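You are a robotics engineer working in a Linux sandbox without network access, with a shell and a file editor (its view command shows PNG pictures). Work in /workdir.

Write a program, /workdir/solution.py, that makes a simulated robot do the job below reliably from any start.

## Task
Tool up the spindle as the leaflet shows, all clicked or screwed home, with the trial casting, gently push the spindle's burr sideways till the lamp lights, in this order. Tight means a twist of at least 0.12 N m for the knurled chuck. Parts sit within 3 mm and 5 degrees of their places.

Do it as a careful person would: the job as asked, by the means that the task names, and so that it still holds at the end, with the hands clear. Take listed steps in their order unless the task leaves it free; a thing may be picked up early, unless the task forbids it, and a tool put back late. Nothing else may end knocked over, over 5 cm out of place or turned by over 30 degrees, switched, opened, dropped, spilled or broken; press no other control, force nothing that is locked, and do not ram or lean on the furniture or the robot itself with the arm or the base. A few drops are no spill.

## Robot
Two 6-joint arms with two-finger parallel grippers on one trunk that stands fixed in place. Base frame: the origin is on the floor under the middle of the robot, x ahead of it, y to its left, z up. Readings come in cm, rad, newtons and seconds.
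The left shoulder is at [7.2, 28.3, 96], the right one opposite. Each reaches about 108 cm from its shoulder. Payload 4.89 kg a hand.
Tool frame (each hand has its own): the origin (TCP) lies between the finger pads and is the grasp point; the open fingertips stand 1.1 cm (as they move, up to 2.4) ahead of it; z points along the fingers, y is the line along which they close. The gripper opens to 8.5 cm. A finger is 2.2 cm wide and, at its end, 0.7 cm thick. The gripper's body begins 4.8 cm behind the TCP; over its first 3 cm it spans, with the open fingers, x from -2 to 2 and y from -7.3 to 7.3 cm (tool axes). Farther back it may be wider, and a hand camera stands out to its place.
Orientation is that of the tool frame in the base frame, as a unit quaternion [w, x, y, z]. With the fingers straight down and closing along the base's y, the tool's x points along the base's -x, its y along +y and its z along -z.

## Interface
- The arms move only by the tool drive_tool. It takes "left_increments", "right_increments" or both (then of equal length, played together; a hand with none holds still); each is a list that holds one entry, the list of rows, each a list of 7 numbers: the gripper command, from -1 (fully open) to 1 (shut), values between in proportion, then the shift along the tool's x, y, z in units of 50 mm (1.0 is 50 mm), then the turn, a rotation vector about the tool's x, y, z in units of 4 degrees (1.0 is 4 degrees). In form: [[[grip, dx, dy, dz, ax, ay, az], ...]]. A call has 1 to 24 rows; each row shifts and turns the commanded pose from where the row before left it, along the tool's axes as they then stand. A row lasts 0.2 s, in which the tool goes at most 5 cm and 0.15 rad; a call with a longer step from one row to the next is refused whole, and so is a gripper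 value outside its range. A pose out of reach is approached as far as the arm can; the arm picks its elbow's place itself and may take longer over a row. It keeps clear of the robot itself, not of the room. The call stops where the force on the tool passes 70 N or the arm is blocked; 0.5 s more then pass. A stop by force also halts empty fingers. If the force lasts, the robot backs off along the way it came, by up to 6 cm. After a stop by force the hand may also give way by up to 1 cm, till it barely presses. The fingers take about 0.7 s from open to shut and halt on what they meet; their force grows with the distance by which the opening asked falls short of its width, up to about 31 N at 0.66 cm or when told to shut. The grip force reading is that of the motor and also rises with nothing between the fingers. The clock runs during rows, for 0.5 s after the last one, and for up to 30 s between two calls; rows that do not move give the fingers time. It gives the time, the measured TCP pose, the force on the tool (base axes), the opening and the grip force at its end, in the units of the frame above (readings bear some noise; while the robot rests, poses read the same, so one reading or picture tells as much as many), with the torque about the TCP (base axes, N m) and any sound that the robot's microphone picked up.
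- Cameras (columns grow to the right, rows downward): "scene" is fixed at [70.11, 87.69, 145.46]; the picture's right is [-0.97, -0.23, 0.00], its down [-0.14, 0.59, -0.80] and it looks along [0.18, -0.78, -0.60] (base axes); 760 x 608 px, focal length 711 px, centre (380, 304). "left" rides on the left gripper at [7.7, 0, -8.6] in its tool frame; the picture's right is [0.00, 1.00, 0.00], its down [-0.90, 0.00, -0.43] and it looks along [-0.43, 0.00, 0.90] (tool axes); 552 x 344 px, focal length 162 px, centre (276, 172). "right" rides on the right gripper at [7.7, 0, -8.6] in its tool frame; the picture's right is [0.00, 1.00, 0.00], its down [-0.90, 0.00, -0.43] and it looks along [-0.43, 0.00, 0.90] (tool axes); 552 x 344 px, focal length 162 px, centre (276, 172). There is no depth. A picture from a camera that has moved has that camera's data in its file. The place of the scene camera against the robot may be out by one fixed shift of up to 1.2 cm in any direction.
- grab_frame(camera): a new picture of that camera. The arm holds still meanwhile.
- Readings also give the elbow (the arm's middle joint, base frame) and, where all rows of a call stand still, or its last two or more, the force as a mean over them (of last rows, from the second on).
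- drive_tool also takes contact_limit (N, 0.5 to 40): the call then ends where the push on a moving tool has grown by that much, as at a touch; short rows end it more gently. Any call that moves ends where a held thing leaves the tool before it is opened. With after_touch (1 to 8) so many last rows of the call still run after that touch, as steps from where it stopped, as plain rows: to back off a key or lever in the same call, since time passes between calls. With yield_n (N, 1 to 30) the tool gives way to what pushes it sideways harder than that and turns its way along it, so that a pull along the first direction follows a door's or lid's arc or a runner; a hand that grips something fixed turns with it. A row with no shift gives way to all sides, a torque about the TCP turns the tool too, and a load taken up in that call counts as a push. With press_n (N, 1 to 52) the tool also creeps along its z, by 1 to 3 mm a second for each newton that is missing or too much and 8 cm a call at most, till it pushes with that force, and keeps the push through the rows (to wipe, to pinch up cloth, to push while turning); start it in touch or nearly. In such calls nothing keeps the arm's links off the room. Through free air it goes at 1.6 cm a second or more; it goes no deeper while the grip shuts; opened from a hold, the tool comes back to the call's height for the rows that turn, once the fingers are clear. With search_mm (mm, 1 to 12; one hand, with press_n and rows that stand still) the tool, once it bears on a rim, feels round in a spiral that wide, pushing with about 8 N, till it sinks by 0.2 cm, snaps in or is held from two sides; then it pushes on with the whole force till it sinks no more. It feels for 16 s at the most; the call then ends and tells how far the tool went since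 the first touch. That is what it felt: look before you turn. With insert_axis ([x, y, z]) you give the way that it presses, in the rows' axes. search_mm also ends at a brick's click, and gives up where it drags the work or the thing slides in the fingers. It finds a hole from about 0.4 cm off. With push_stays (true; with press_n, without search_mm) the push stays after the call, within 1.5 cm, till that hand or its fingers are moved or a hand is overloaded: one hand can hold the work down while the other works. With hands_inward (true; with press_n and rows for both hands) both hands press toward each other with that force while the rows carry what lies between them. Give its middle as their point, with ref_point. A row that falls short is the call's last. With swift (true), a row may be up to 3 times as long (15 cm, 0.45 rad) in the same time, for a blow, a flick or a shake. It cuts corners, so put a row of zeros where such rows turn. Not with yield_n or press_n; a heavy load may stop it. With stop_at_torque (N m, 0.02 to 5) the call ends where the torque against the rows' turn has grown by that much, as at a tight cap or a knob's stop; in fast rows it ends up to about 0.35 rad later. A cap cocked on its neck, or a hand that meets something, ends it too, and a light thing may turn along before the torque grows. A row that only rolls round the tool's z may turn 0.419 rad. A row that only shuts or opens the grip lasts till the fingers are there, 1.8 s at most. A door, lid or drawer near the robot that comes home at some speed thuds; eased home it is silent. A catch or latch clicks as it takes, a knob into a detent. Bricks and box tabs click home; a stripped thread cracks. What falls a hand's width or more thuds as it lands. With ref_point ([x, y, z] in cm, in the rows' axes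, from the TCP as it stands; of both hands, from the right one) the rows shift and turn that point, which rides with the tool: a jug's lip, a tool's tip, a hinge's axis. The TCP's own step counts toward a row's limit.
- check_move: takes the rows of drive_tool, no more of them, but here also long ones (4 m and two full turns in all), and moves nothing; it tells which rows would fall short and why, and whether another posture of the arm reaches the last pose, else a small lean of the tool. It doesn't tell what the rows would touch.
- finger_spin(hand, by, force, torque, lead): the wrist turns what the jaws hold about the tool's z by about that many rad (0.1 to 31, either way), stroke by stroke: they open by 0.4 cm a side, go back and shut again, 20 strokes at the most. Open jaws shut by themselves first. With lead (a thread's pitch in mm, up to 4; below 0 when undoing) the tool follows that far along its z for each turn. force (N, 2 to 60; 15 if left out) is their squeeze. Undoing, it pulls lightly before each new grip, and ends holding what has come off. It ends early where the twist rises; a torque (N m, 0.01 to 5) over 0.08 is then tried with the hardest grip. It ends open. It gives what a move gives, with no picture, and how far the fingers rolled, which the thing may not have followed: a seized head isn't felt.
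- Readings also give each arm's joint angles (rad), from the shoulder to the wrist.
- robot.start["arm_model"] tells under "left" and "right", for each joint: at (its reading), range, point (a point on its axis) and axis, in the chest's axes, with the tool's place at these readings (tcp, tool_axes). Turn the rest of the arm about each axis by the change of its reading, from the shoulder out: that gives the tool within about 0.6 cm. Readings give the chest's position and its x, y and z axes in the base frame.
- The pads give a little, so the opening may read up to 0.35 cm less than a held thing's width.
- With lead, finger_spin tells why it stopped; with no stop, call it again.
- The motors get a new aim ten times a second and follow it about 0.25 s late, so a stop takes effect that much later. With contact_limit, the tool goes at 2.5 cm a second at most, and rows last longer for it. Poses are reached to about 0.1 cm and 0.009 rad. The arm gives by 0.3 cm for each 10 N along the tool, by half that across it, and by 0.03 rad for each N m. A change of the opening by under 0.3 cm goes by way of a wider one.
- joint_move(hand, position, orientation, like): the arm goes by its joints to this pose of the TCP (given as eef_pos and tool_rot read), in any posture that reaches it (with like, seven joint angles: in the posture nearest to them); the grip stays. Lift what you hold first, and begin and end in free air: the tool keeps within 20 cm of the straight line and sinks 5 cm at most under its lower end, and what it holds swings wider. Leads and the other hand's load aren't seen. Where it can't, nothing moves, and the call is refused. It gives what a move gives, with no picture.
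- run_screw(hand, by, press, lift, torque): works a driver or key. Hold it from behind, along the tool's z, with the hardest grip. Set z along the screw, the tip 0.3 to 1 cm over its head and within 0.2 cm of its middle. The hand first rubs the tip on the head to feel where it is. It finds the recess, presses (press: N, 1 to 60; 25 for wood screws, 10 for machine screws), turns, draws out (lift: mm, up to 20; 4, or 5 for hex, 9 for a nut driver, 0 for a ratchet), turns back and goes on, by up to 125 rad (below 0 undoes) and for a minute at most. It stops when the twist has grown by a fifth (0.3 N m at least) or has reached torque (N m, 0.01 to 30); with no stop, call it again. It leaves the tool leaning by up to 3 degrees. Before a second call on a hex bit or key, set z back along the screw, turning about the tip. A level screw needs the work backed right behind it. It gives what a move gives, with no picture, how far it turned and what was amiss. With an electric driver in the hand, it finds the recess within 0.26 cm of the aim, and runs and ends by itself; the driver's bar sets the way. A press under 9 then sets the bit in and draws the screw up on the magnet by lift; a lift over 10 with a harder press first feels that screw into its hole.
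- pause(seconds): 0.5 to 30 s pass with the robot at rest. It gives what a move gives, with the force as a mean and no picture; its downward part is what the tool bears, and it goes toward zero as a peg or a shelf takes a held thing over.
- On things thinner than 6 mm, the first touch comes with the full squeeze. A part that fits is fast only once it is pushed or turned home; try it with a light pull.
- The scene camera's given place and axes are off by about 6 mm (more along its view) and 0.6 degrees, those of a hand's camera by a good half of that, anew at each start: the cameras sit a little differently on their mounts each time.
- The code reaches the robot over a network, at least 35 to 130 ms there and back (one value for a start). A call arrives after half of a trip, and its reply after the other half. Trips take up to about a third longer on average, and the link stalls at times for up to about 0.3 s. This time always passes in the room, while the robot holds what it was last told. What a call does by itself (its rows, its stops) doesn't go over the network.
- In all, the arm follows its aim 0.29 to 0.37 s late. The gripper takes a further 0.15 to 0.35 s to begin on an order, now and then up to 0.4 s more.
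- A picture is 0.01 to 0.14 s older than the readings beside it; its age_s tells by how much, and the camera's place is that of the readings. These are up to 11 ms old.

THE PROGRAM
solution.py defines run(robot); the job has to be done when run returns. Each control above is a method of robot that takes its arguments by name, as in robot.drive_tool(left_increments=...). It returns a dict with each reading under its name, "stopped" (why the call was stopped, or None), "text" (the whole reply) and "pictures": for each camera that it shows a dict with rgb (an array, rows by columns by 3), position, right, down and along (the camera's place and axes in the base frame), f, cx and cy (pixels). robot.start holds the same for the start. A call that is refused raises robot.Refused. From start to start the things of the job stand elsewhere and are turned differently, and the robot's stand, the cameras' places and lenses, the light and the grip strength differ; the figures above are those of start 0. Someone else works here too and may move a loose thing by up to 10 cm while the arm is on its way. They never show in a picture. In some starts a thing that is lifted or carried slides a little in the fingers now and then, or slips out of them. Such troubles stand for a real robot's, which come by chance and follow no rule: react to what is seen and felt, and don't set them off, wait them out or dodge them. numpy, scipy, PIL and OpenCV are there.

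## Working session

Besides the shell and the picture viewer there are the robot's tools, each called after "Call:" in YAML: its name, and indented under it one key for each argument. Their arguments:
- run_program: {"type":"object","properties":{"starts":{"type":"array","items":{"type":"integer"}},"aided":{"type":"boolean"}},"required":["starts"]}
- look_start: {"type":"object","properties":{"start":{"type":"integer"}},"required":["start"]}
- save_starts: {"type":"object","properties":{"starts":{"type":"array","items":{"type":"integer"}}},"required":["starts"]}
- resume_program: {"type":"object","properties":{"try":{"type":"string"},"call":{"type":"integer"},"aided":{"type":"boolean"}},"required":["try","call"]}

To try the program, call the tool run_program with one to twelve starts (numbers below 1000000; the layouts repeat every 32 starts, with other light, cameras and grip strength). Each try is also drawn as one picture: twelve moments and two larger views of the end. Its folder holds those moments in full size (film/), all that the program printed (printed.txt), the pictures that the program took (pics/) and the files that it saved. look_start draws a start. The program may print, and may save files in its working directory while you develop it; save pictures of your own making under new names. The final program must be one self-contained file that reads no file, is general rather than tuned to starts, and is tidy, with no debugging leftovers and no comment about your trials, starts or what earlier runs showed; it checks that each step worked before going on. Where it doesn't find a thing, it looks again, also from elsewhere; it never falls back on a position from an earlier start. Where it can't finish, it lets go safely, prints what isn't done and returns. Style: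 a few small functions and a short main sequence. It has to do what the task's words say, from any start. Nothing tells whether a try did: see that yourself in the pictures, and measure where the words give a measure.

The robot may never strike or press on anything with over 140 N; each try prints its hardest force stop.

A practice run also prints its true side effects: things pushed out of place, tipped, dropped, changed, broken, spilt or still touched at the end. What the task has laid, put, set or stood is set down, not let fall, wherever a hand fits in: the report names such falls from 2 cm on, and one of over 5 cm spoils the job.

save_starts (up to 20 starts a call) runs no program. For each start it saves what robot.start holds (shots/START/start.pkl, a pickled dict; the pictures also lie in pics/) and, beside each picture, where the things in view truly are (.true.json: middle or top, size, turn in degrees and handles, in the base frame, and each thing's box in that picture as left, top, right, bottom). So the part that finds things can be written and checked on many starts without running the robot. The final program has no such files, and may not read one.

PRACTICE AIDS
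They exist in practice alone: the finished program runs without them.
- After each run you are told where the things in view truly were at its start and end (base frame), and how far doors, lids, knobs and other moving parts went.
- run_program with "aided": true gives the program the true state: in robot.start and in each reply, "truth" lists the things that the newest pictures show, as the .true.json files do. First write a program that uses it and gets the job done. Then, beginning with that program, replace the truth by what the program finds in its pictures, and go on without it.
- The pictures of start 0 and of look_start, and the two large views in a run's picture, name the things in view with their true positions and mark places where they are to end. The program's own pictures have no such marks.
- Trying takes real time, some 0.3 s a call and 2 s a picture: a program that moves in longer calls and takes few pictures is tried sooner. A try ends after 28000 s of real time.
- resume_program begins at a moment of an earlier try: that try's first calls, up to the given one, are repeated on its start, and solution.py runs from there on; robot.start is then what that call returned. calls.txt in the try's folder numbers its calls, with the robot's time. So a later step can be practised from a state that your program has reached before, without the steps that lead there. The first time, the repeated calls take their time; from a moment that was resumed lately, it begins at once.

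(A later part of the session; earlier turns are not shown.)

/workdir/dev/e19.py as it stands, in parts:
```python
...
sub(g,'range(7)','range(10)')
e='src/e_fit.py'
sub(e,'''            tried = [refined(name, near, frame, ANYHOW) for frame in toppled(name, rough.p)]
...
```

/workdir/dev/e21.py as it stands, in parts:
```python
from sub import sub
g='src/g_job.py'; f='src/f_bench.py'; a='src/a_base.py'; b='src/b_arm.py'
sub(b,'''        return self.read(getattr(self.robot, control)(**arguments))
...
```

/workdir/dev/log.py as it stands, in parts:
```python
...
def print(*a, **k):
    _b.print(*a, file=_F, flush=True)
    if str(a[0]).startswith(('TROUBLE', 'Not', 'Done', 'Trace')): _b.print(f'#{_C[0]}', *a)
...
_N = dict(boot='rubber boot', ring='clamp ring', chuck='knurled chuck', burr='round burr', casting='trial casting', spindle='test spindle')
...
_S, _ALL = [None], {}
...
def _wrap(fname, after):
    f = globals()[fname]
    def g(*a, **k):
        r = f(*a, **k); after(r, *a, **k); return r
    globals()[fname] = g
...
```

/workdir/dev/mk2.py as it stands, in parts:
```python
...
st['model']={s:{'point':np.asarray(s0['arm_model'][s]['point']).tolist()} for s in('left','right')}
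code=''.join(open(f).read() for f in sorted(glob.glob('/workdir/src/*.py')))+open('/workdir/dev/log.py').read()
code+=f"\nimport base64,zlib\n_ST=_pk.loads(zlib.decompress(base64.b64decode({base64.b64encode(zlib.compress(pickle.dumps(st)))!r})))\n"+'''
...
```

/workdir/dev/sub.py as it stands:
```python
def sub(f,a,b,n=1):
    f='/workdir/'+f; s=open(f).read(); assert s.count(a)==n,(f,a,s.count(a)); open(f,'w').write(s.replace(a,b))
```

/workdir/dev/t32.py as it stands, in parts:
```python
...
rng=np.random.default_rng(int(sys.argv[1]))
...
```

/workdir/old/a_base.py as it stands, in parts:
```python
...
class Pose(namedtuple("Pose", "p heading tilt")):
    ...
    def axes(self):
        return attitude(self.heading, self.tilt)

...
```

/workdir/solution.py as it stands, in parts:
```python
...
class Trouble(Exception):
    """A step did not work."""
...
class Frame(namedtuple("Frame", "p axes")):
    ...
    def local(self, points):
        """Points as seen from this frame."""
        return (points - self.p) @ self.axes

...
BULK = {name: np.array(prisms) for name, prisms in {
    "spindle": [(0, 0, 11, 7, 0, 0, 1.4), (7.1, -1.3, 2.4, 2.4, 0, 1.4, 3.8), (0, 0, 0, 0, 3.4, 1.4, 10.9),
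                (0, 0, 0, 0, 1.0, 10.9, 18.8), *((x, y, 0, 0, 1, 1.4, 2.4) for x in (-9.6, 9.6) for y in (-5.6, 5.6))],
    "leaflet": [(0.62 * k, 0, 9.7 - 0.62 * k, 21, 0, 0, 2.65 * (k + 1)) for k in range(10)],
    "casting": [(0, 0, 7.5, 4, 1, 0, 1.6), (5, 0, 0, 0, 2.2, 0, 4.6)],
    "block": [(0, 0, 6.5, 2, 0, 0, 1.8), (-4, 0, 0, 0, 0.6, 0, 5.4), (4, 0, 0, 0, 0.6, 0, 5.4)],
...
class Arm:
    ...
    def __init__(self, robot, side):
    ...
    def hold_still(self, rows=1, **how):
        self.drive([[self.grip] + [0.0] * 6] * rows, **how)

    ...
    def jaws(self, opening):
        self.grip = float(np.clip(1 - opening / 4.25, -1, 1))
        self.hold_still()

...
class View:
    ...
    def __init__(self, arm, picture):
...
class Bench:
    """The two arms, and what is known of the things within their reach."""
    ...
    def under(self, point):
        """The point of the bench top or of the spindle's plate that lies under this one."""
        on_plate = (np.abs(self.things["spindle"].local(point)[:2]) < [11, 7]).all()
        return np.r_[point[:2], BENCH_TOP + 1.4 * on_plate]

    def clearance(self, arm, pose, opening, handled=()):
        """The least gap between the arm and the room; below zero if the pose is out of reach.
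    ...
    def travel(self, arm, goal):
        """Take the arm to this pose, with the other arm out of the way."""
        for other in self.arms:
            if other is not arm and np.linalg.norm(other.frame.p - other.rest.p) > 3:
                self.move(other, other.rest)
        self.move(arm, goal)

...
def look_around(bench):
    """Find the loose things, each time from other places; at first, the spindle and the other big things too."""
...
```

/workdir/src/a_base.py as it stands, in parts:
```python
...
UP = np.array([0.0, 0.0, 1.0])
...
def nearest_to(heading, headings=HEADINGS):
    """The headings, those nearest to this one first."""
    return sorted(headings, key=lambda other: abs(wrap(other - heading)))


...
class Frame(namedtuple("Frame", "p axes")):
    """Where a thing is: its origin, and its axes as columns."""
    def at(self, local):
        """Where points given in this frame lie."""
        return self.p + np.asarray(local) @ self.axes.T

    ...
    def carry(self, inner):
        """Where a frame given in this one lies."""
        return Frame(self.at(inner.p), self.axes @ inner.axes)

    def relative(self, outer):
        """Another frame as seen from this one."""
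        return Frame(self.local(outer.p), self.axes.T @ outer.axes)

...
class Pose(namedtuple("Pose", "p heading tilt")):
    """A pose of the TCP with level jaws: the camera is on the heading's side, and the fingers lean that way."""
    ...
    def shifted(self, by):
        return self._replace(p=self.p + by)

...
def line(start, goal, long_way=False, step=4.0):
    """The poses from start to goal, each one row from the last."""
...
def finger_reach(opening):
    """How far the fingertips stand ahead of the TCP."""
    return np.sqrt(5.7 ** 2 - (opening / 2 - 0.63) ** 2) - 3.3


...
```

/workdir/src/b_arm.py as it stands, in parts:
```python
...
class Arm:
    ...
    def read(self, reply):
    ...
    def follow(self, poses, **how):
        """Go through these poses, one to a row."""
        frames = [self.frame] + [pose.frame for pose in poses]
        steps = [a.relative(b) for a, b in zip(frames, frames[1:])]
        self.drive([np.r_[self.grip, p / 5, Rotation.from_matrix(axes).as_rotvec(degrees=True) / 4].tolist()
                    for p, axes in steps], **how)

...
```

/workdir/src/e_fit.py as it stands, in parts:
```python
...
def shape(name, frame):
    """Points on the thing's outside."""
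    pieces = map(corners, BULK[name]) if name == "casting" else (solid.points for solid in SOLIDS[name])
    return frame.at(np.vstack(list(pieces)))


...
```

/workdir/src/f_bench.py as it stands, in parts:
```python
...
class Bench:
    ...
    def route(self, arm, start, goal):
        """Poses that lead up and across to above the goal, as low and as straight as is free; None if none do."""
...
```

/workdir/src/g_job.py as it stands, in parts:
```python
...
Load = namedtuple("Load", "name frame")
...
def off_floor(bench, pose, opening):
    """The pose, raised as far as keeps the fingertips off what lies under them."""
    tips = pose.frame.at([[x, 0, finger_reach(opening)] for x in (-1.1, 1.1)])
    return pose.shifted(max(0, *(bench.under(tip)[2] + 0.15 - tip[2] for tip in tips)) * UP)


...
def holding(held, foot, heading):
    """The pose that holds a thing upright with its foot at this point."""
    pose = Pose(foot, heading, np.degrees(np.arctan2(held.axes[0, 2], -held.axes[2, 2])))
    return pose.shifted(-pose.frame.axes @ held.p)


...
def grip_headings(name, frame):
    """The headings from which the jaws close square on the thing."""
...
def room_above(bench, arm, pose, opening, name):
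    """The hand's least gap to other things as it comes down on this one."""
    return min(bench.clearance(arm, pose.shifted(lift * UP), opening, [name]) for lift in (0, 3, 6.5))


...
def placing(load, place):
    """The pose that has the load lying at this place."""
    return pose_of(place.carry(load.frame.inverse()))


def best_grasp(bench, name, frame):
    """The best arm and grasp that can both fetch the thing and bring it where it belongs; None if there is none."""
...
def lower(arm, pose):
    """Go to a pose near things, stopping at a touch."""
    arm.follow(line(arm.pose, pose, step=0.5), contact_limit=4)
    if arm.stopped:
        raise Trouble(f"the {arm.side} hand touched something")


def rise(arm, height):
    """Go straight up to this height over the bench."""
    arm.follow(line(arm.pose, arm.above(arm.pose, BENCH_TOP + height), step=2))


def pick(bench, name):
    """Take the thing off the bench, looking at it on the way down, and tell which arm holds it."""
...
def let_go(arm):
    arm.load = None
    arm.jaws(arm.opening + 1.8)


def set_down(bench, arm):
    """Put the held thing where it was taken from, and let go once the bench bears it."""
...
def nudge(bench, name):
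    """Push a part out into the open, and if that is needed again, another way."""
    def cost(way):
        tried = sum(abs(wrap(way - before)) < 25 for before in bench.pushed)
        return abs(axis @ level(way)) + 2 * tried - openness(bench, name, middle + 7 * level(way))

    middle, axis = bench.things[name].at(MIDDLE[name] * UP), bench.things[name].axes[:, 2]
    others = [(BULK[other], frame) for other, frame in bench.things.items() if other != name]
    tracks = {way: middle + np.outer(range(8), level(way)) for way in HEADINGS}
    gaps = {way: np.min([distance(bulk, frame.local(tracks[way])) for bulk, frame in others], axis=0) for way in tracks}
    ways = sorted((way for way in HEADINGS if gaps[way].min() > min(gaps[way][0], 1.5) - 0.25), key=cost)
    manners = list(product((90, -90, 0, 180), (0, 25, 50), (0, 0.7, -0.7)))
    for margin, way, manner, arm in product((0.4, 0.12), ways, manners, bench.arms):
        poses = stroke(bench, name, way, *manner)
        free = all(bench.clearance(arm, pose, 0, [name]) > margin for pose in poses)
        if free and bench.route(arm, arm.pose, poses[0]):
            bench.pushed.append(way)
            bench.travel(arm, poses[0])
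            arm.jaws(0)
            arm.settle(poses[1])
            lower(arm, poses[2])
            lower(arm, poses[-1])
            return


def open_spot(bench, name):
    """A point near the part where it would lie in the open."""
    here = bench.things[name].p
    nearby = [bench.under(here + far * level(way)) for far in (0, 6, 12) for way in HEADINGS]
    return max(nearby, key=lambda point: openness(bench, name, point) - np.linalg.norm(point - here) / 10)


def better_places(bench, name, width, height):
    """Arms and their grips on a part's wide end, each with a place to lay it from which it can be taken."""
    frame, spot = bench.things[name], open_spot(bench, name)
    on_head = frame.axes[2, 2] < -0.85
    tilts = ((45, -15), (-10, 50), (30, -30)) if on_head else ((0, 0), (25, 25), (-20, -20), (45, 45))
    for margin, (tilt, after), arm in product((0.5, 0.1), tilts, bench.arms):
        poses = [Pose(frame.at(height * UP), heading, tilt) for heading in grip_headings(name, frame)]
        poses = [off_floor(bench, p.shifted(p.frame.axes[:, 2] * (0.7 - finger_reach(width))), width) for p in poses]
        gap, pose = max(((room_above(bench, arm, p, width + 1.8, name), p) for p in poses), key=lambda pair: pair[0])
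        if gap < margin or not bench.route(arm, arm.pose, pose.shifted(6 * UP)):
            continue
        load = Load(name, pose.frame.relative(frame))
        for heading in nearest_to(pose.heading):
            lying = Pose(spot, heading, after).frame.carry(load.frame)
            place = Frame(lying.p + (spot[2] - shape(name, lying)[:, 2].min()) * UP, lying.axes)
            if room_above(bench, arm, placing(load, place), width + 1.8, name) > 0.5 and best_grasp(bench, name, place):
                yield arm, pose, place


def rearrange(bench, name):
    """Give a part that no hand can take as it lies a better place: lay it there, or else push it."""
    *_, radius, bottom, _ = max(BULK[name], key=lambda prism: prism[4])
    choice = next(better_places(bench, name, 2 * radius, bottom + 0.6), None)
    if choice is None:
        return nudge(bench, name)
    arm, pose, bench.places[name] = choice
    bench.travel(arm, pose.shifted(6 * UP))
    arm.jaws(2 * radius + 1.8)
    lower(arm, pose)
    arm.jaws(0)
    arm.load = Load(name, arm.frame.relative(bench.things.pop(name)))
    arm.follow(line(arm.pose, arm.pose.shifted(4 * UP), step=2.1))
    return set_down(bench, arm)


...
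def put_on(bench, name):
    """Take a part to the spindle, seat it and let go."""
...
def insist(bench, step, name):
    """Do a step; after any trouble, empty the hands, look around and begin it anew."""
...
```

```bash
cd /workdir; ls runs/055_start1; grep -n -B1 -A1 "TROUBLE the .* hand touched" runs/055_start1/log.txt | cut -c1-230 | head -40; grep -n "locate boot" runs/055_start1/log.txt | cut -c1-200; echo; grep -n -B2 "TROUBLE the .* hand touched" runs/055_start13/log.txt | cut -c1-230 | head -40;  grep -n "locate boot" runs/055_start13/log.txt | cut -c1-200
```

```text
calls.txt
film
film.png
log.txt
looks.pkl
pics
printed.txt
solution.py
52-  #152 t309.6 r drive19 conta=4 p[82.64 -4.67 76.63] h-60 t0 F[-0.2 -0.8 -0.3] w0.02  stopped in row 5 (right hand): the force on the tool changed by as much as was asked; the commanded pose now lies on the row's line, as far a
53:TROUBLE the right hand touched something
54-locate casting 0.92 [74.06 26.6  74.  ] [0. 0. 1.] true [74.0, 26.6, 76.3] 0
--
61-  #184 t379.6 r drive18 conta=4 p[82.1  -4.92 76.81] h-60 t0 F[0.3 0.1 1.7] w0.02  stopped in row 4 (right hand): the force on the tool changed by as much as was asked; the commanded pose now lies on the row's line, as far alon
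62:TROUBLE the right hand touched something
63-locate casting 0.57 [74.07 26.63 74.  ] [0. 0. 1.] true [74.0, 26.6, 76.3] 0
5:locate boot 0.86 [ 75.35 -12.59  74.  ] [0. 0. 1.] true [75.3, -12.7, 75.6] 0
27:locate boot 0.72 [ 74.66 -13.12  74.  ] [0. 0. 1.] true [74.6, -13.2, 75.6] 0
46:locate boot 0.63 [80.09 -6.63 76.86] [-0.38  0.78 -0.51] true [79.5, -5.6, 76.2] 122
55:locate boot 0.44 [78.97 -7.08 76.85] [-0.18  0.86 -0.48] true [78.7, -5.9, 76.1] 121
64:locate boot 0.67 [78.07 -7.28 76.91] [-0.02  0.91 -0.42] true [78.0, -5.9, 76.2] 122
75:locate boot 0.52 [84.02 -4.2  77.03] [-0.8  -0.24 -0.55] true [82.8, -4.7, 76.2] 122

50-  #151 t306.7 r drive6 conta=4 p[ 75.62 -21.17  76.7 ] h-170 t0 F[ 0.4 -0.5  1.1] w0.0  
51-  #152 t308.0 r drive18 conta=4 p[ 75.76 -22.02  76.72] h-170 t0 F[ 0.7 -0.1 -0.5] w0.0  stopped in row 4 (right hand): the force on the tool changed by as much as was asked; the commanded pose now lies on the row's line, as fa
52:TROUBLE the right hand touched something
--
59-  #183 t371.8 r drive6 conta=4 p[ 77.01 -30.39  76.59] h-170 t0 F[ 0.9  0.5 -0.7] w0.0  
60-  #184 t373.0 r drive19 conta=4 p[ 76.95 -29.8   76.62] h-170 t0 F[ 0.4 -0.5 -0.4] w0.0  stopped in row 3 (right hand): the force on the tool changed by as much as was asked; the commanded pose now lies on the row's line, as fa
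61:TROUBLE the right hand touched something
--
78-  #247 t509.3 r drive6 conta=4 p[ 83.18 -14.59  76.6 ] h-30 t-0 F[-0.4  0.1 -0.1] w0.0  
79-  #248 t510.7 r drive18 conta=4 p[ 82.58 -15.49  76.66] h-30 t-0 F[-0.1 -0.1 -0.6] w0.0  stopped in row 4 (right hand): the force on the tool changed by as much as was asked; the commanded pose now lies on the row's line, as fa
80:TROUBLE the right hand touched something
4:locate boot 0.83 [ 67.44 -32.01  74.  ] [0. 0. 1.] true [67.4, -32.1, 75.6] 0
26:locate boot 0.58 [ 69.51 -23.77  77.2 ] [-0. -0. -1.] true [69.5, -23.9, 75.6] 180
45:locate boot 0.59 [ 75.46 -25.77  77.  ] [ 0.79  0.3  -0.54] true [76.6, -25.4, 76.2] 122
54:locate boot 0.68 [ 75.36 -26.28  76.92] [ 0.77  0.33 -0.54] true [76.6, -25.9, 76.1] 121
63:locate boot 0.58 [ 75.39 -25.93  76.85] [ 0.79  0.32 -0.51] true [76.6, -25.5, 76.1] 121
73:locate boot 0.62 [ 79.42 -18.19  76.87] [ 0.8   0.32 -0.51] true [80.7, -17.8, 76.1] 121
```

```bash
cd /workdir; cat > /tmp/p2.py <<'EOF'
import sys; sys.path.insert(0,'/workdir/dev')
from sub import sub
s=open('/workdir/src/g_job.py').read()
a=s.index('def better_places'); b=s.index('def rearrange')
new='''def laid(load, pose):
    """Where the load lies if the hand, turned as in this pose, lays it down at the pose's point."""
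    frame = pose.frame.carry(load.frame)
    return Frame(frame.p + (pose.p[2] - shape(load.name, frame)[:, 2].min()) * UP, frame.axes)


def better_places(bench, name, width, height):
    """Arms and their grips on a part's wide end, each with a place to lay it from which it can well be taken."""
    frame, spot = bench.things[name], open_spot(bench, name)
    on_head = frame.axes[2, 2] < -0.85
    tilts = [(45, -15), (-10, 50), (30, -30)] if on_head else [(tilt, tilt) for tilt in (0, 20, -20, 40, -35, 55)]
    for margin, (tilt, after), arm in product((0.5, 0.1), tilts, bench.arms):
        poses = [Pose(frame.at(height * UP), heading, tilt) for heading in grip_headings(name, frame)]
        poses = [pose.shifted(pose.frame.axes[:, 2] * (0.7 - finger_reach(width))) for pose in poses]
        poses = [off_floor(bench, pose, width) for pose in poses]
        pose = max(poses, key=lambda pose: room_above(bench, arm, pose, width + 1.8, name))
        if room_above(bench, arm, pose, width + 1.8, name) > margin and bench.route(arm, arm.pose, pose.shifted(6 * UP)):
            load = Load(name, pose.frame.relative(frame))
            for heading in nearest_to(pose.heading):
                places = [laid(load, Pose(spot, heading + swing, after)) for swing in (0, -15, 15)]
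                free = room_above(bench, arm, placing(load, places[0]), width + 1.8, name) > 0.5
                if free and all(best_grasp(bench, name, place) for place in places):
                    yield arm, pose, places[0]


'''
open('/workdir/src/g_job.py','w').write(s[:a]+new+s[b:])
sub('src/g_job.py','''            lower(arm, poses[-1])
''','''            arm.follow(line(arm.pose, poses[-1], step=0.5), contact_limit=12)
''')
EOF
python3 /tmp/p2.py; awk 'length>120{print FILENAME": "FNR}' src/*.py; cd dev; python3 t32.py 1 40 boot 122
```

```text
src/g_job.py: 273
14 [ 4. 13.  0.] 156  0.5
24 [6. 7. 1.] 169 ('r', 349, 0, '->', -10, [82.0, -10.0, 77.0], 'route', True, 'roll', 9, [True, True, True, True]) 1.3
26 [14. -1.  0.] -173  0.6
28 [3. 5. 1.] 4  0.6
6 [ 19. -13.   0.] 47 ('r', 47, 0, '->', -70, [73.0, -15.0, 77.0], 'route', True, 'roll', 249, [True, True, True, True]) 4.9
0 [27. -0.  0.] -19 ('r', -19, 0, '->', -50, [76.0, -24.0, 77.0], 'route', True, 'roll', 27, [True, True, True, True]) 1.5
6 [43. -2.  0.] -176 ('r', -176, 0, '->', -170, [73.0, -35.0, 77.0], 'route', True, 'roll', 6, [True, False, True, True]) 4.5
19 [ 8. 11.  0.] 127 ('l', 127, 0, '->', 150, [81.0, -5.0, 77.0], 'route', True, 'roll', 31, [True, True, True, True]) 4.0
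9 [4. 3. 1.] -27  0.6
4 [15. -1.  0.] 14 ('r', 194, 0, '->', 130, [73.0, -23.0, 77.0], 'route', True, 'roll', 59, [True, True, True, True]) 2.0
2 [ 4. 11.  0.] 128  0.4
29 [ 1. 12.  0.] -66 ('l', -66, 0, '->', 140, [87.0, 19.0, 77.0], 'route', True, 'roll', 162, [True, True, True, True]) 4.8
14 [5. 6. 1.] -149  0.4
18 [13. -0.  0.] -14  0.5
11 [ 12. -12.   0.] 39 ('r', 219, 0, '->', 130, [73.0, -20.0, 77.0], 'route', True, 'roll', 82, [True, True, True, True]) 2.3
26 [5. 6. 1.] 18  0.4
19 [ 8. 10.  0.] 167 ('l', 167, 0, '->', 170, [78.0, -4.0, 77.0], 'route', True, 'roll', 10, [True, True, True, True]) 1.1
21 [23.  1.  0.] 22 ('r', 202, 20, '->', -90, [73.0, -11.0, 77.0], 'route', True, 'roll', 65, [True, True, True, True]) 2.4
5 [25.  2.  0.] 29 ('r', 29, 0, '->', -50, [75.0, -7.0, 77.0], 'route', True, 'roll', 280, [True, True, True, True]) 2.7
29 [13. 13.  0.] 174  0.5
{'g': 20, 'r': 11, 'n': 9} 41.43321657180786
```

```bash
cd /workdir/dev; python3 t32.py 2 40 chuck 98;  python3 t32.py 3 20 boot 180; python3 t32.py 3 20 chuck 180; python3 t32.py 4 30 ring 0;  python3 t32.py 4 30 burr 83
```

```text
26 [6. 5. 1.] -129  0.7
31 [33. 20.  0.] 17 ('r', 17, 20, '->', 20, [88.0, -35.0, 75.0], 'route', True, 'roll', 10, [True, True, True, True]) 1.5
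15 [0. 6. 1.] -104  0.7
0 [-2. 13.  0.] -173  0.6
2 [20. 26.  0.] 2  3.7
2 [6. 6. 1.] -153  0.5
19 [19. 18.  0.] 111  0.5
3 [27. 23.  0.] -59  0.5
22 [7. 3. 1.] 88  0.5
29 [-8. -1.  1.] -123 ('l', -123, 20, '->', -120, [82.0, 25.0, 75.0], 'route', True, 'roll', 4, [True, True, True, True]) 1.3
8 [-3. -6.  1.] -94  0.6
30 [8. 8. 0.] -74  0.6
19 [ 2. 12.  0.] -10  0.5
29 [3. 8. 0.] 42  0.6
26 [5. 3. 1.] 22  0.4
5 [19. 21.  0.] 152  0.4
{'g': 24, 'r': 2, 'n': 14} 21.630940198898315
25 [ 3. 23.  0.] -172  8.9
2 [5. 6. 1.] -32 ('r', 110, 45, '->', 110, [81.0, -13.0, 77.0], 'route', True, 'roll', 15, [True, True, True, True]) 2.7
16 [28. -9.  0.] 147 ('r', -180, 45, '->', 170, [73.0, -39.0, 77.0], 'route', True, 'roll', 2, [True, True, True, True]) 0.9
29 [7. 7. 1.] -177 ('r', 100, 45, '->', 100, [78.0, -11.0, 77.0], 'route', True, 'roll', 11, [True, True, True, True]) 0.7
10 [7. 6. 1.] -179 ('r', 110, 45, '->', 110, [75.0, 1.0, 77.0], 'route', True, 'roll', 14, [True, True, True, True]) 0.7
28 [14. 16.  0.] 87 ('r', 0, 45, '->', -30, [84.0, -5.0, 77.0], 'route', True, 'roll', 28, [True, True, True, True]) 2.1
9 [6. 4. 1.] 155 ('l', -30, -10, '->', -110, [89.0, 17.0, 77.0], 'route', True, 'roll', 109, [True, True, True, True]) 3.0
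27 [  4. -10.   0.] 83 ('r', 0, 45, '->', 110, [72.0, 0.0, 77.0], 'route', True, 'roll', 247, [True, True, True, True]) 1.7
30 [17. 16.  0.] -80 ('r', 80, 45, '->', -10, [80.0, -24.0, 77.0], 'route', True, 'roll', 263, [True, True, True, True]) 2.6
17 [21.  4.  0.] -73 ('r', -30, 45, '->', -30, [75.0, -18.0, 77.0], 'route', True, 'roll', 7, [True, True, True, True]) 1.3
2 [15. 10.  0.] 1 ('r', -10, 45, '->', -10, [79.0, -16.0, 77.0], 'route', True, 'roll', 2, [True, True, True, True]) 1.4
29 [ 2. 17.  0.] 116  5.4
14 [ 5. 15.  0.] 59  6.6
10 [-2.  6.  1.] -112 ('l', -130, 45, '->', -90, [89.0, 29.0, 77.0], 'route', True, 'roll', 57, [True, True, True, True]) 1.4
9 [-3.  6.  1.] 21 ('l', -130, 45, '->', -90, [89.0, 30.0, 77.0], 'route', True, 'roll', 57, [True, True, True, True]) 1.3
17 [23. -9.  0.] 151 ('r', 60, 45, '->', 60, [74.0, -24.0, 77.0], 'route', True, 'roll', 2, [True, True, True, True]) 0.8
6 [33.  3.  0.] -77 ('r', -20, 45, '->', -20, [78.0, -25.0, 77.0], 'route', True, 'roll', 2, [True, True, True, True]) 1.8
19 [20.  3.  0.] -41 ('r', 30, 45, '->', 30, [73.0, -10.0, 77.0], 'route', True, 'roll', 1, [True, True, True, True]) 4.0
22 [ 8. 12.  0.] -169  4.2
3 [  7. -10.   0.] -132 ('r', 0, 45, '->', -10, [74.0, -20.0, 77.0], 'route', True, 'roll', 1, [True, True, True, True]) 2.0
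{'g': 0, 'r': 16, 'n': 4} 78.04406881332397
25 [-3.  3.  1.] 15 ('l', -130, 45, '->', -130, [74.0, 13.0, 76.0], 'route', True, 'roll', 17, [True, True, True, True]) 1.3
2 [5. 6. 1.] -32 ('r', 110, 45, '->', 110, [81.0, -13.0, 76.0], 'route', True, 'roll', 15, [True, True, True, True]) 1.2
16 [4. 6. 1.] 177 ('r', 130, 45, '->', 130, [81.0, -17.0, 76.0], 'route', True, 'roll', 15, [True, True, True, True]) 1.1
29 [6. 3. 1.] 147  1.6
0 [-4.  9.  0.] -134  3.5
21 [  4. -13.   0.] -25  4.5
1 [ 4. -6.  1.] -103 ('l', 0, 45, '->', 20, [75.0, -6.0, 76.0], 'route', True, 'roll', 22, [True, True, True, True]) 4.7
23 [19. 13.  0.] 43 ('r', 70, 45, '->', 70, [76.0, -4.0, 76.0], 'route', True, 'roll', 11, [True, True, True, True]) 1.1
1 [13. -3.  0.] -144  28.4
2 [22.  9.  0.] 43 ('r', -40, 45, '->', -40, [77.0, -23.0, 76.0], 'route', True, 'roll', 7, [True, True, True, True]) 1.1
5 [17.  4.  0.] -45 ('r', 90, 45, '->', 90, [74.0, -5.0, 76.0], 'route', True, 'roll', 12, [True, True, True, True]) 0.8
18 [31.  8.  0.] -123 ('r', -180, -10, '->', -180, [73.0, -36.0, 76.0], 'route', True, 'roll', 3, [True, True, True, True]) 2.7
2 [ 1. 14.  0.] -56  7.7
12 [24. -0.  0.] 178 ('r', 40, 45, '->', 40, [78.0, -15.0, 76.0], 'route', True, 'roll', 8, [True, True, True, True]) 2.8
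4 [22.  4.  0.] 33 ('r', 20, 45, '->', 20, [77.0, -36.0, 76.0], 'route', True, 'roll', 7, [True, True, True, True]) 2.8
26 [24.  4.  0.] 122 ('r', 100, 45, '->', 100, [81.0, -22.0, 76.0], 'route', True, 'roll', 20, [True, True, True, True]) 1.3
0 [-2. 17.  0.] -87  4.8
5 [-8.  4.  1.] 140 ('l', -120, 45, '->', -120, [76.0, 35.0, 76.0], 'route', True, 'roll', 17, [True, True, True, True]) 1.5
12 [ 36. -10.   0.] 48 ('r', 30, 45, '->', 30, [74.0, -38.0, 76.0], 'route', True, 'roll', 3, [True, True, True, True]) 2.7
20 [25.  4.  0.] -14 ('r', 30, 45, '->', 50, [86.0, -13.0, 76.0], 'route', True, 'roll', 15, [True, True, True, True]) 1.8
{'g': 0, 'r': 14, 'n': 6} 131.60869359970093
27 [ 3. 11.  0.] 180 ('l', 10, 0, '->', 10, [89.0, 16.0, 73.0], 'route', True, 'roll', 4, [True, True, True, True]) 3.6
31 [ 2. 10.  0.] 0 ('l', 10, 0, '->', 40, [88.0, 11.0, 73.0], 'route', True, 'roll', 26, [True, True, True, True]) 4.9
22 [-1.  6.  1.] 180  3.0
{'g': 27, 'r': 2, 'n': 1} 39.95544457435608
15 [3. 3. 1.] 48  0.6
17 [39.  8.  0.] 21  0.6
23 [24. -7.  0.] -62  0.7
28 [-4.  3.  1.] -68  0.6
16 [-6. 17.  0.] -3 ('l', 177, -20, '->', -180, [81.0, 13.0, 74.0], 'route', True, 'roll', 1, [True, True, True, True]) 2.1
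26 [8. 6. 1.] 79 ('r', 79, 20, '->', 80, [76.0, -10.0, 74.0], 'route', True, 'roll', 8, [True, True, True, True]) 1.7
4 [7. 4. 1.] -110  0.7
16 [-6. 28.  0.] 101  0.5
24 [35.  8.  0.] -32  0.6
3 [10.  2.  1.] -39  0.6
26 [-6. 15.  0.] -71 ('l', -71, 20, '->', -70, [86.0, 26.0, 74.0], 'route', True, 'roll', 7, [True, True, True, True]) 1.3
18 [-2. 11.  0.] -3  0.6
{'g': 18, 'r': 3, 'n': 9} 16.9098699092865
```

```bash
cd /workdir; cat > /tmp/p3.py <<'EOF'
import sys; sys.path.insert(0,'/workdir/dev')
from sub import sub
s=open('/workdir/src/g_job.py').read()
a=s.index('def better_places'); b=s.index('def rearrange')
new='''def better_places(bench, name, width, height):
    """Arms and their grips on a part's wide end, each with a place to lay it from which it can be taken."""
    frame, spot, opening = bench.things[name], open_spot(bench, name), width + 1.8
    on_head = frame.axes[2, 2] < -0.85
    tilts = [(45, -15), (-10, 50), (30, -30)] if on_head else [(tilt, tilt) for tilt in (0, 20, -20, 40, -35, 55)]
    for (margin, swings), (tilt, after), arm in product(((0.5, (0, -15, 15)), (0.1, (0,))), tilts, bench.arms):
        poses = [Pose(frame.at(height * UP), heading, tilt) for heading in grip_headings(name, frame)]
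        poses = [pose.shifted(pose.frame.axes[:, 2] * (0.7 - finger_reach(width))) for pose in poses]
        poses = [off_floor(bench, pose, width) for pose in poses]
        pose = max(poses, key=lambda pose: room_above(bench, arm, pose, opening, name))
        if room_above(bench, arm, pose, opening, name) > margin and bench.route(arm, arm.pose, pose.shifted(6 * UP)):
            load = Load(name, pose.frame.relative(frame))
            for heading in nearest_to(pose.heading):
                places = [laid(load, Pose(spot, heading + swing, after)) for swing in swings]
                free = room_above(bench, arm, placing(load, places[0]), opening, name) > 0.5
                if free and all(best_grasp(bench, name, place) for place in places):
                    yield arm, pose, places[0]


'''
open('/workdir/src/g_job.py','w').write(s[:a]+new+s[b:])
sub('src/e_fit.py','''map(corners, BULK[name]) if name == "casting" else (solid''','''map(corners, BULK[name]) if name in ("casting", "ring") else (solid''')
EOF
python3 /tmp/p3.py; awk 'length>120{print FILENAME": "FNR}' src/*.py; cd dev; python3 t32.py 3 20 boot 180 | cut -c1-150; cd ..
cat > dev/x15.py <<'EOF'
def _run(robot):
    bench = Bench(robot); rng = np.random.default_rng(int(abs(robot.start['pictures']['left']['rgb'].astype(int).sum())) + SEED)
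    look_around(bench); sp = bench.things['spindle']; name = NAME; rounds = [0]
    _look_around = look_around
    def dropper(bench, name):
        rounds[0] += 1
        arm = pick(bench, name); print('Done pick after rounds', rounds[0], 'lean', round(holding(arm.load.frame, 0 * UP, 0).tilt)); rounds[0] = 0
        if not todo: return set_down(bench, arm) if False else mount(bench, arm)
        todo.pop()
        for _ in range(300):
            p = bench.under(sp.at([rng.uniform(-8, 22), rng.uniform(-12, 12), 0])) + rng.uniform(5, 9) * UP
            if p[0] < 72 or np.linalg.norm((p - sp.p)[:2]) < 7: continue
            pose = holding(arm.load.frame, p, arm.pose.heading + rng.uniform(-50, 50)); pose = pose._replace(tilt=pose.tilt - np.sign(pose.tilt) * rng.uniform(60, 85))
            if bench.clearance(arm, pose, 7.5) > 1 and bench.route(arm, arm.pose, pose): break
        bench.travel(arm, pose); let_go(arm); arm.hold_still(5); rise(arm, 29); arm.jaws(0); _look_around(bench)
        t = _ALL[_N[name]]; print('Done drop at', sp.local(np.array(t['centre'])).round(), t.get('tilt'))
    def mount(bench, arm):
        g = globals(); keep = g['pick']; g['pick'] = lambda b, n: arm
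        try: put_on(bench, name); print('Done mount')
        finally: g['pick'] = keep
    todo = [1] * DROPS
    while name in bench.loose: insist(bench, dropper, name)
def _trouble2(self, *a):
    Exception.__init__(self, *a)
    if 'no hand can' not in a[0]: print('TROUBLE', str(a[0])[:70])
Trouble.__init__ = _trouble2
_wrap('nudge', lambda r, bench, name: print('Done nudge', [bool(a.stopped) for a in bench.arms], bench.pushed))
_wrap('set_down', lambda r, bench, arm: print('Done set_down'))
SEED, NAME, DROPS = 1, 'boot', 3
EOF
cat src/*.py dev/log.py dev/x15.py > solution.py
```

```text
25 [ 3. 23.  0.] -172 ('r', 30, 30, '->', -80, [92.0, -15.0, 77.0], 'route', True, 'roll', 265, [False, False, True, False]) 6.6
2 [5. 6. 1.] -32 ('r', 110, 45, '->', 110, [81.0, -13.0, 77.0], 'route', True, 'roll', 15, [True, True, True, True]) 2.3
16 [28. -9.  0.] 147 ('r', -180, 45, '->', 170, [73.0, -39.0, 77.0], 'route', True, 'roll', 2, [True, True, True, True]) 0.8
29 [7. 7. 1.] -177 ('r', 100, 45, '->', 100, [78.0, -11.0, 77.0], 'route', True, 'roll', 11, [True, True, True, True]) 1.0
10 [7. 6. 1.] -179 ('r', 110, 45, '->', 110, [75.0, 1.0, 77.0], 'route', True, 'roll', 14, [True, True, True, True]) 1.1
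28 [14. 16.  0.] 87 ('r', 0, 45, '->', -30, [84.0, -5.0, 77.0], 'route', True, 'roll', 28, [True, True, True, True]) 2.7
9 [6. 4. 1.] 155 ('l', -30, -10, '->', -100, [89.0, 17.0, 77.0], 'route', True, 'roll', 96, [True, True, True, False]) 2.2
27 [  4. -10.   0.] 83 ('r', 0, 45, '->', 110, [72.0, 0.0, 77.0], 'route', True, 'roll', 247, [True, True, True, True]) 1.4
30 [17. 16.  0.] -80 ('r', 80, 45, '->', -10, [80.0, -24.0, 77.0], 'route', True, 'roll', 263, [True, True, True, True]) 1.8
17 [21.  4.  0.] -73 ('r', -30, 45, '->', -30, [75.0, -18.0, 77.0], 'route', True, 'roll', 7, [True, True, True, True]) 1.0
2 [15. 10.  0.] 1 ('r', -10, 45, '->', -10, [79.0, -16.0, 77.0], 'route', True, 'roll', 2, [True, True, True, True]) 1.2
29 [ 2. 17.  0.] 116 ('l', -40, 45, '->', 90, [92.0, 6.0, 77.0], 'route', True, 'roll', 236, [True, True, False, False]) 4.0
14 [ 5. 15.  0.] 59 ('r', 80, 45, '->', 100, [91.0, -13.0, 77.0], 'route', True, 'roll', 18, [True, True, False, False]) 3.4
10 [-2.  6.  1.] -112 ('l', -130, 45, '->', -90, [89.0, 29.0, 77.0], 'route', True, 'roll', 57, [True, True, True, True]) 1.8
9 [-3.  6.  1.] 21 ('l', -130, 45, '->', -90, [89.0, 30.0, 77.0], 'route', True, 'roll', 57, [True, True, True, True]) 1.9
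17 [23. -9.  0.] 151 ('r', 60, 45, '->', 60, [74.0, -24.0, 77.0], 'route', True, 'roll', 2, [True, True, True, True]) 1.0
6 [33.  3.  0.] -77 ('r', -20, 45, '->', -20, [78.0, -25.0, 77.0], 'route', True, 'roll', 2, [True, True, True, True]) 2.2
19 [20.  3.  0.] -41 ('r', 30, 45, '->', 30, [73.0, -10.0, 77.0], 'route', True, 'roll', 1, [True, True, True, True]) 3.3
22 [ 8. 12.  0.] -169  3.5
3 [  7. -10.   0.] -132 ('r', 0, 45, '->', -10, [74.0, -20.0, 77.0], 'route', True, 'roll', 1, [True, True, True, True]) 1.5
{'g': 0, 'r': 19, 'n': 1} 69.89070296287537
```

Call:
run_program:
  starts: [1,13,5,22]
  aided: true

```text
start 1: the program ran to its end; ended at 1391 s after 651 calls; force stops 0; side effects: ts boot on the floor; picture: runs/056_start1/film.png
truly, at the start (base frame, cm): rubber boot middle [75.3, -12.7, 75.6], turned 40.0 degrees; clamp ring middle [95.4, -8.4, 74.5], turned -51.0 degrees; knurled chuck middle [66.3, -28.7, 75.6], turned -77.0 degrees; round burr middle [74.2, -25.1, 76.4], turned -161.0 degrees; trial casting middle [74.0, 26.6, 76.3], turned 179.0 degrees; test spindle middle [75.0, 8.0, 79.4], turned -90.0 degrees; test spindle nose middle [75.0, 8.0, 88.5], turned to 0.0 degrees (shut -4.0, open 4.0); barrel burr middle [86.5, -25.0, 76.8], turned -90.0 degrees; test spindle gimbal middle [75.0, 8.0, 84.6], turned to 0.0 degrees (shut -4.0, open 4.0); tapered burr middle [86.5, -17.0, 76.9], turned -90.0 degrees
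truly, at the end (base frame, cm): rubber boot middle [35.9, -70.9, 2.2], turned 105.0 degrees; clamp ring middle [95.4, -8.4, 74.5], turned -51.0 degrees; knurled chuck middle [66.3, -28.7, 75.6], turned -77.0 degrees; round burr middle [74.2, -25.1, 76.4], turned -161.0 degrees; trial casting middle [74.0, 26.6, 76.3], turned 179.0 degrees; test spindle middle [75.0, 8.0, 79.4], turned -90.0 degrees; test spindle nose middle [75.0, 8.0, 88.5], turned to 0.0 degrees (shut -4.0, open 4.0); test spindle gimbal middle [75.0, 8.0, 84.6], turned to 0.0 degrees (shut -4.0, open 4.0); tapered burr middle [86.5, -17.0, 76.9], turned -90.0 degrees; leaflet middle [112.6, 25.9, 87.3], turned -100.0 degrees; barrel burr middle [86.5, -25.0, 76.8], turned -90.0 degrees
truly, parts that move: test spindle nose turns from -4 (shut) to 4 (open) degrees: 0 at the start, 0 to 0 on the way, 0 at the end; test spindle gimbal turns from -4 (shut) to 4 (open) degrees: 0 at the start, 0 to 0 on the way, 0 at the end
#73 Done pick after rounds 1 lean 45
#99 Done drop at [9. 6. 3.] 180
#99 TROUBLE the boot was not found
#126 TROUBLE the boot was not found
#168 Done set_down
#175 TROUBLE the right arm did not arrive (None)
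#182 TROUBLE the right arm did not arrive (None)
#228 Done set_down
#266 Done pick after rounds 5 lean -65
#294 Done drop at [-10.  10.   2.] 130
#310 Done set_down
#348 Done pick after rounds 2 lean -75
#377 Done drop at [21.  3.  2.] 180
#395 Done set_down
#435 Done pick after rounds 2 lean -75
#436 TROUBLE the right arm did not arrive (stopped in row 24 (right hand): the held
#462 TROUBLE the boot was not found
#488 TROUBLE the boot was not found
#515 TROUBLE the boot was not found
#543 TROUBLE the boot was not found
#571 TROUBLE the boot was not found
#598 TROUBLE the boot was not found
#624 TROUBLE the boot was not found
#651 TROUBLE the boot was not found
#651 Traceback (most recent call last):
  File "solution.py", line 1314, in run
    try: _run(robot)
         ~~~~^^^^^^^
  File "solution.py", line 1338, in _run
    while name in bench.loose: insist(bench, dropper, name)
                               ~~~~~~^^^^^^^^^^^^^^^^^^^^^^
  File "solution.py", line 1229, in insist
    return step(bench, name)
  File "solution.py", line 1323, in dropper
    arm = pick(bench, name); print('Done pick after rounds', rounds[0], 'lean', round(holding(arm.load.frame, 0 * UP, 0).tilt)); rounds[0] = 0
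  File "solution.py", line 861, in pick
    raise Trouble(f"the {name} was not found")
<run_path>.Trouble: the boot was not found

start 13: the program ran to its end; ended at 834 s after 398 calls; force stops 0; side effects: none; picture: runs/056_start13/film.png
truly, at the start (base frame, cm): rubber boot middle [67.4, -32.1, 75.6], turned 91.0 degrees; clamp ring middle [89.7, 5.6, 74.5], turned -173.0 degrees; knurled chuck middle [93.0, -12.3, 75.6], turned -8.0 degrees; round burr middle [83.7, -37.4, 76.4], turned -156.0 degrees; trial casting middle [84.1, 23.0, 76.3], turned -35.0 degrees; test spindle middle [75.0, -2.0, 79.4], turned -90.0 degrees; test spindle nose middle [75.0, -2.0, 88.5], turned to 0.0 degrees (shut -4.0, open 4.0); test spindle gimbal middle [75.0, -2.0, 84.6], turned to 0.0 degrees (shut -4.0, open 4.0)
truly, at the end (base frame, cm): rubber boot middle [75.0, -2.0, 85.5], turned 133.0 degrees; clamp ring middle [89.7, 5.6, 74.5], turned -173.0 degrees; knurled chuck middle [93.0, -12.3, 75.6], turned -8.0 degrees; round burr middle [83.7, -37.4, 76.4], turned -156.0 degrees; trial casting middle [84.1, 23.0, 76.3], turned -35.0 degrees; test spindle middle [75.0, -2.0, 79.4], turned -90.0 degrees; test spindle nose middle [75.0, -2.0, 88.5], turned to 0.0 degrees (shut -4.0, open 4.0); test spindle gimbal middle [75.0, -2.0, 84.6], turned to 0.0 degrees (shut -4.0, open 4.0); tapered burr middle [86.5, -27.0, 76.9], turned -90.0 degrees; barrel burr middle [86.5, -35.0, 76.8], turned -90.0 degrees
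truly, parts that move: test spindle nose turns from -4 (shut) to 4 (open) degrees: 0 at the start, 0 to 0 on the way, 0 at the end; test spindle gimbal turns from -4 (shut) to 4 (open) degrees: 0 at the start, 0 to 0 on the way, 0 at the end
#73 Done pick after rounds 1 lean 45
#98 Done drop at [15. 16.  2.] 122
#115 Done set_down
#153 Done pick after rounds 2 lean -75
#178 Done drop at [6. 3. 3.] 170
#178 TROUBLE the boot was not found
#218 Done set_down
#259 Done set_down
#299 Done pick after rounds 4 lean -64
#324 Done drop at [24.  6.  2.] 180
#341 Done set_down
#381 Done pick after rounds 2 lean -75
#398 Done mount

start 5: the program ran to its end; ended at 735 s after 335 calls; force stops 0; side effects: none; picture: runs/056_start5/film.png
truly, at the start (base frame, cm): rubber boot middle [77.5, -16.7, 75.6], turned -59.0 degrees; clamp ring middle [92.2, 5.1, 74.5], turned -7.0 degrees; knurled chuck middle [98.5, 2.1, 75.6], turned -174.0 degrees; round burr middle [78.0, 2.4, 76.4], turned 5.0 degrees; trial casting middle [81.6, 44.6, 76.3], turned -50.0 degrees; test spindle middle [80.0, 18.0, 79.4], turned -90.0 degrees; test spindle nose middle [80.0, 18.0, 88.5], turned to 0.0 degrees (shut -4.0, open 4.0); test spindle gimbal middle [80.0, 18.0, 84.6], turned to 0.0 degrees (shut -4.0, open 4.0); barrel burr middle [91.5, -15.0, 76.8], turned -90.0 degrees; tapered burr middle [91.5, -7.0, 76.9], turned -90.0 degrees
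truly, at the end (base frame, cm): rubber boot middle [80.0, 18.0, 85.5], turned -34.0 degrees; clamp ring middle [92.2, 5.1, 74.5], turned -7.0 degrees; knurled chuck middle [98.5, 2.1, 75.6], turned -174.0 degrees; round burr middle [77.6, 0.8, 74.6], turned -11.0 degrees; trial casting middle [81.6, 44.6, 76.3], turned -50.0 degrees; test spindle middle [80.0, 18.0, 79.4], turned -90.0 degrees; test spindle nose middle [80.0, 18.0, 88.5], turned to 0.0 degrees (shut -4.0, open 4.0); test spindle gimbal middle [80.0, 18.0, 84.6], turned to 0.0 degrees (shut -4.0, open 4.0); tapered burr middle [91.5, -7.0, 76.9], turned -90.0 degrees; leaflet middle [111.3, 35.3, 87.3], turned -93.0 degrees; barrel burr middle [91.5, -15.0, 76.8], turned -90.0 degrees
truly, parts that move: test spindle nose turns from -4 (shut) to 4 (open) degrees: 0 at the start, 0 to 0 on the way, 0 at the end; test spindle gimbal turns from -4 (shut) to 4 (open) degrees: 0 at the start, 0 to 0 on the way, 0 at the end
#72 Done pick after rounds 1 lean 45
#99 Done drop at [15. -7.  2.] 180
#116 Done set_down
#154 Done pick after rounds 2 lean -75
#180 Done drop at [20.  7.  2.] 122
#196 Done set_down
#235 Done pick after rounds 2 lean -75
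#261 Done drop at [16.  5.  2.] 180
#277 Done set_down
#318 Done pick after rounds 2 lean -65
#335 Done mount

start 22: the program ran to its end; ended at 971 s after 446 calls; force stops 0; side effects: none; picture: runs/056_start22/film.png
truly, at the start (base frame, cm): rubber boot middle [88.3, 2.8, 75.6], turned -146.0 degrees; clamp ring middle [89.0, -14.2, 74.5], turned -104.0 degrees; knurled chuck middle [81.1, -18.7, 75.6], turned 54.0 degrees; round burr middle [77.2, -27.1, 76.4], turned 88.0 degrees; trial casting middle [73.1, 24.4, 76.3], turned 128.0 degrees; test spindle middle [75.0, -2.0, 79.4], turned -90.0 degrees; test spindle nose middle [75.0, -2.0, 88.5], turned to 0.0 degrees (shut -4.0, open 4.0); barrel burr middle [86.5, -35.0, 76.8], turned -90.0 degrees; tapered burr middle [86.5, -27.0, 76.9], turned -90.0 degrees
truly, at the end (base frame, cm): rubber boot middle [75.0, -2.0, 85.5], turned 144.0 degrees; clamp ring middle [89.0, -14.2, 74.5], turned -104.0 degrees; knurled chuck middle [81.1, -18.7, 75.6], turned 54.0 degrees; round burr middle [77.2, -27.1, 76.4], turned 88.0 degrees; trial casting middle [73.1, 24.4, 76.3], turned 128.0 degrees; test spindle middle [75.0, -2.0, 79.4], turned -90.0 degrees; test spindle nose middle [75.0, -2.0, 88.5], turned to 0.0 degrees (shut -4.0, open 4.0); test spindle gimbal middle [75.0, -2.0, 84.6], turned to 0.0 degrees (shut -4.0, open 4.0); tapered burr middle [86.5, -27.0, 76.9], turned -90.0 degrees
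truly, parts that move: test spindle nose turns from -4 (shut) to 4 (open) degrees: 0 at the start, 0 to 0 on the way, 0 at the end; test spindle gimbal turns from -4 (shut) to 4 (open) degrees: 0 at the start, 0 to 0 on the way, 0 at the end
#71 TROUBLE the boot is not in the fingers as it should be
#114 Done pick after rounds 2 lean 45
#140 Done drop at [-5.  4.  4.] 122
#156 Done set_down
#194 Done pick after rounds 2 lean -75
#222 Done drop at [-0.  8.  2.] 121
#230 Done nudge [False, False] [-80]
#264 Done nudge [True, False] [-80, -110]
#308 Done set_down
#346 Done pick after rounds 4 lean -75
#371 Done drop at [16.  9.  2.] 180
#388 Done set_down
#428 Done pick after rounds 2 lean -75
#446 Done mount
```

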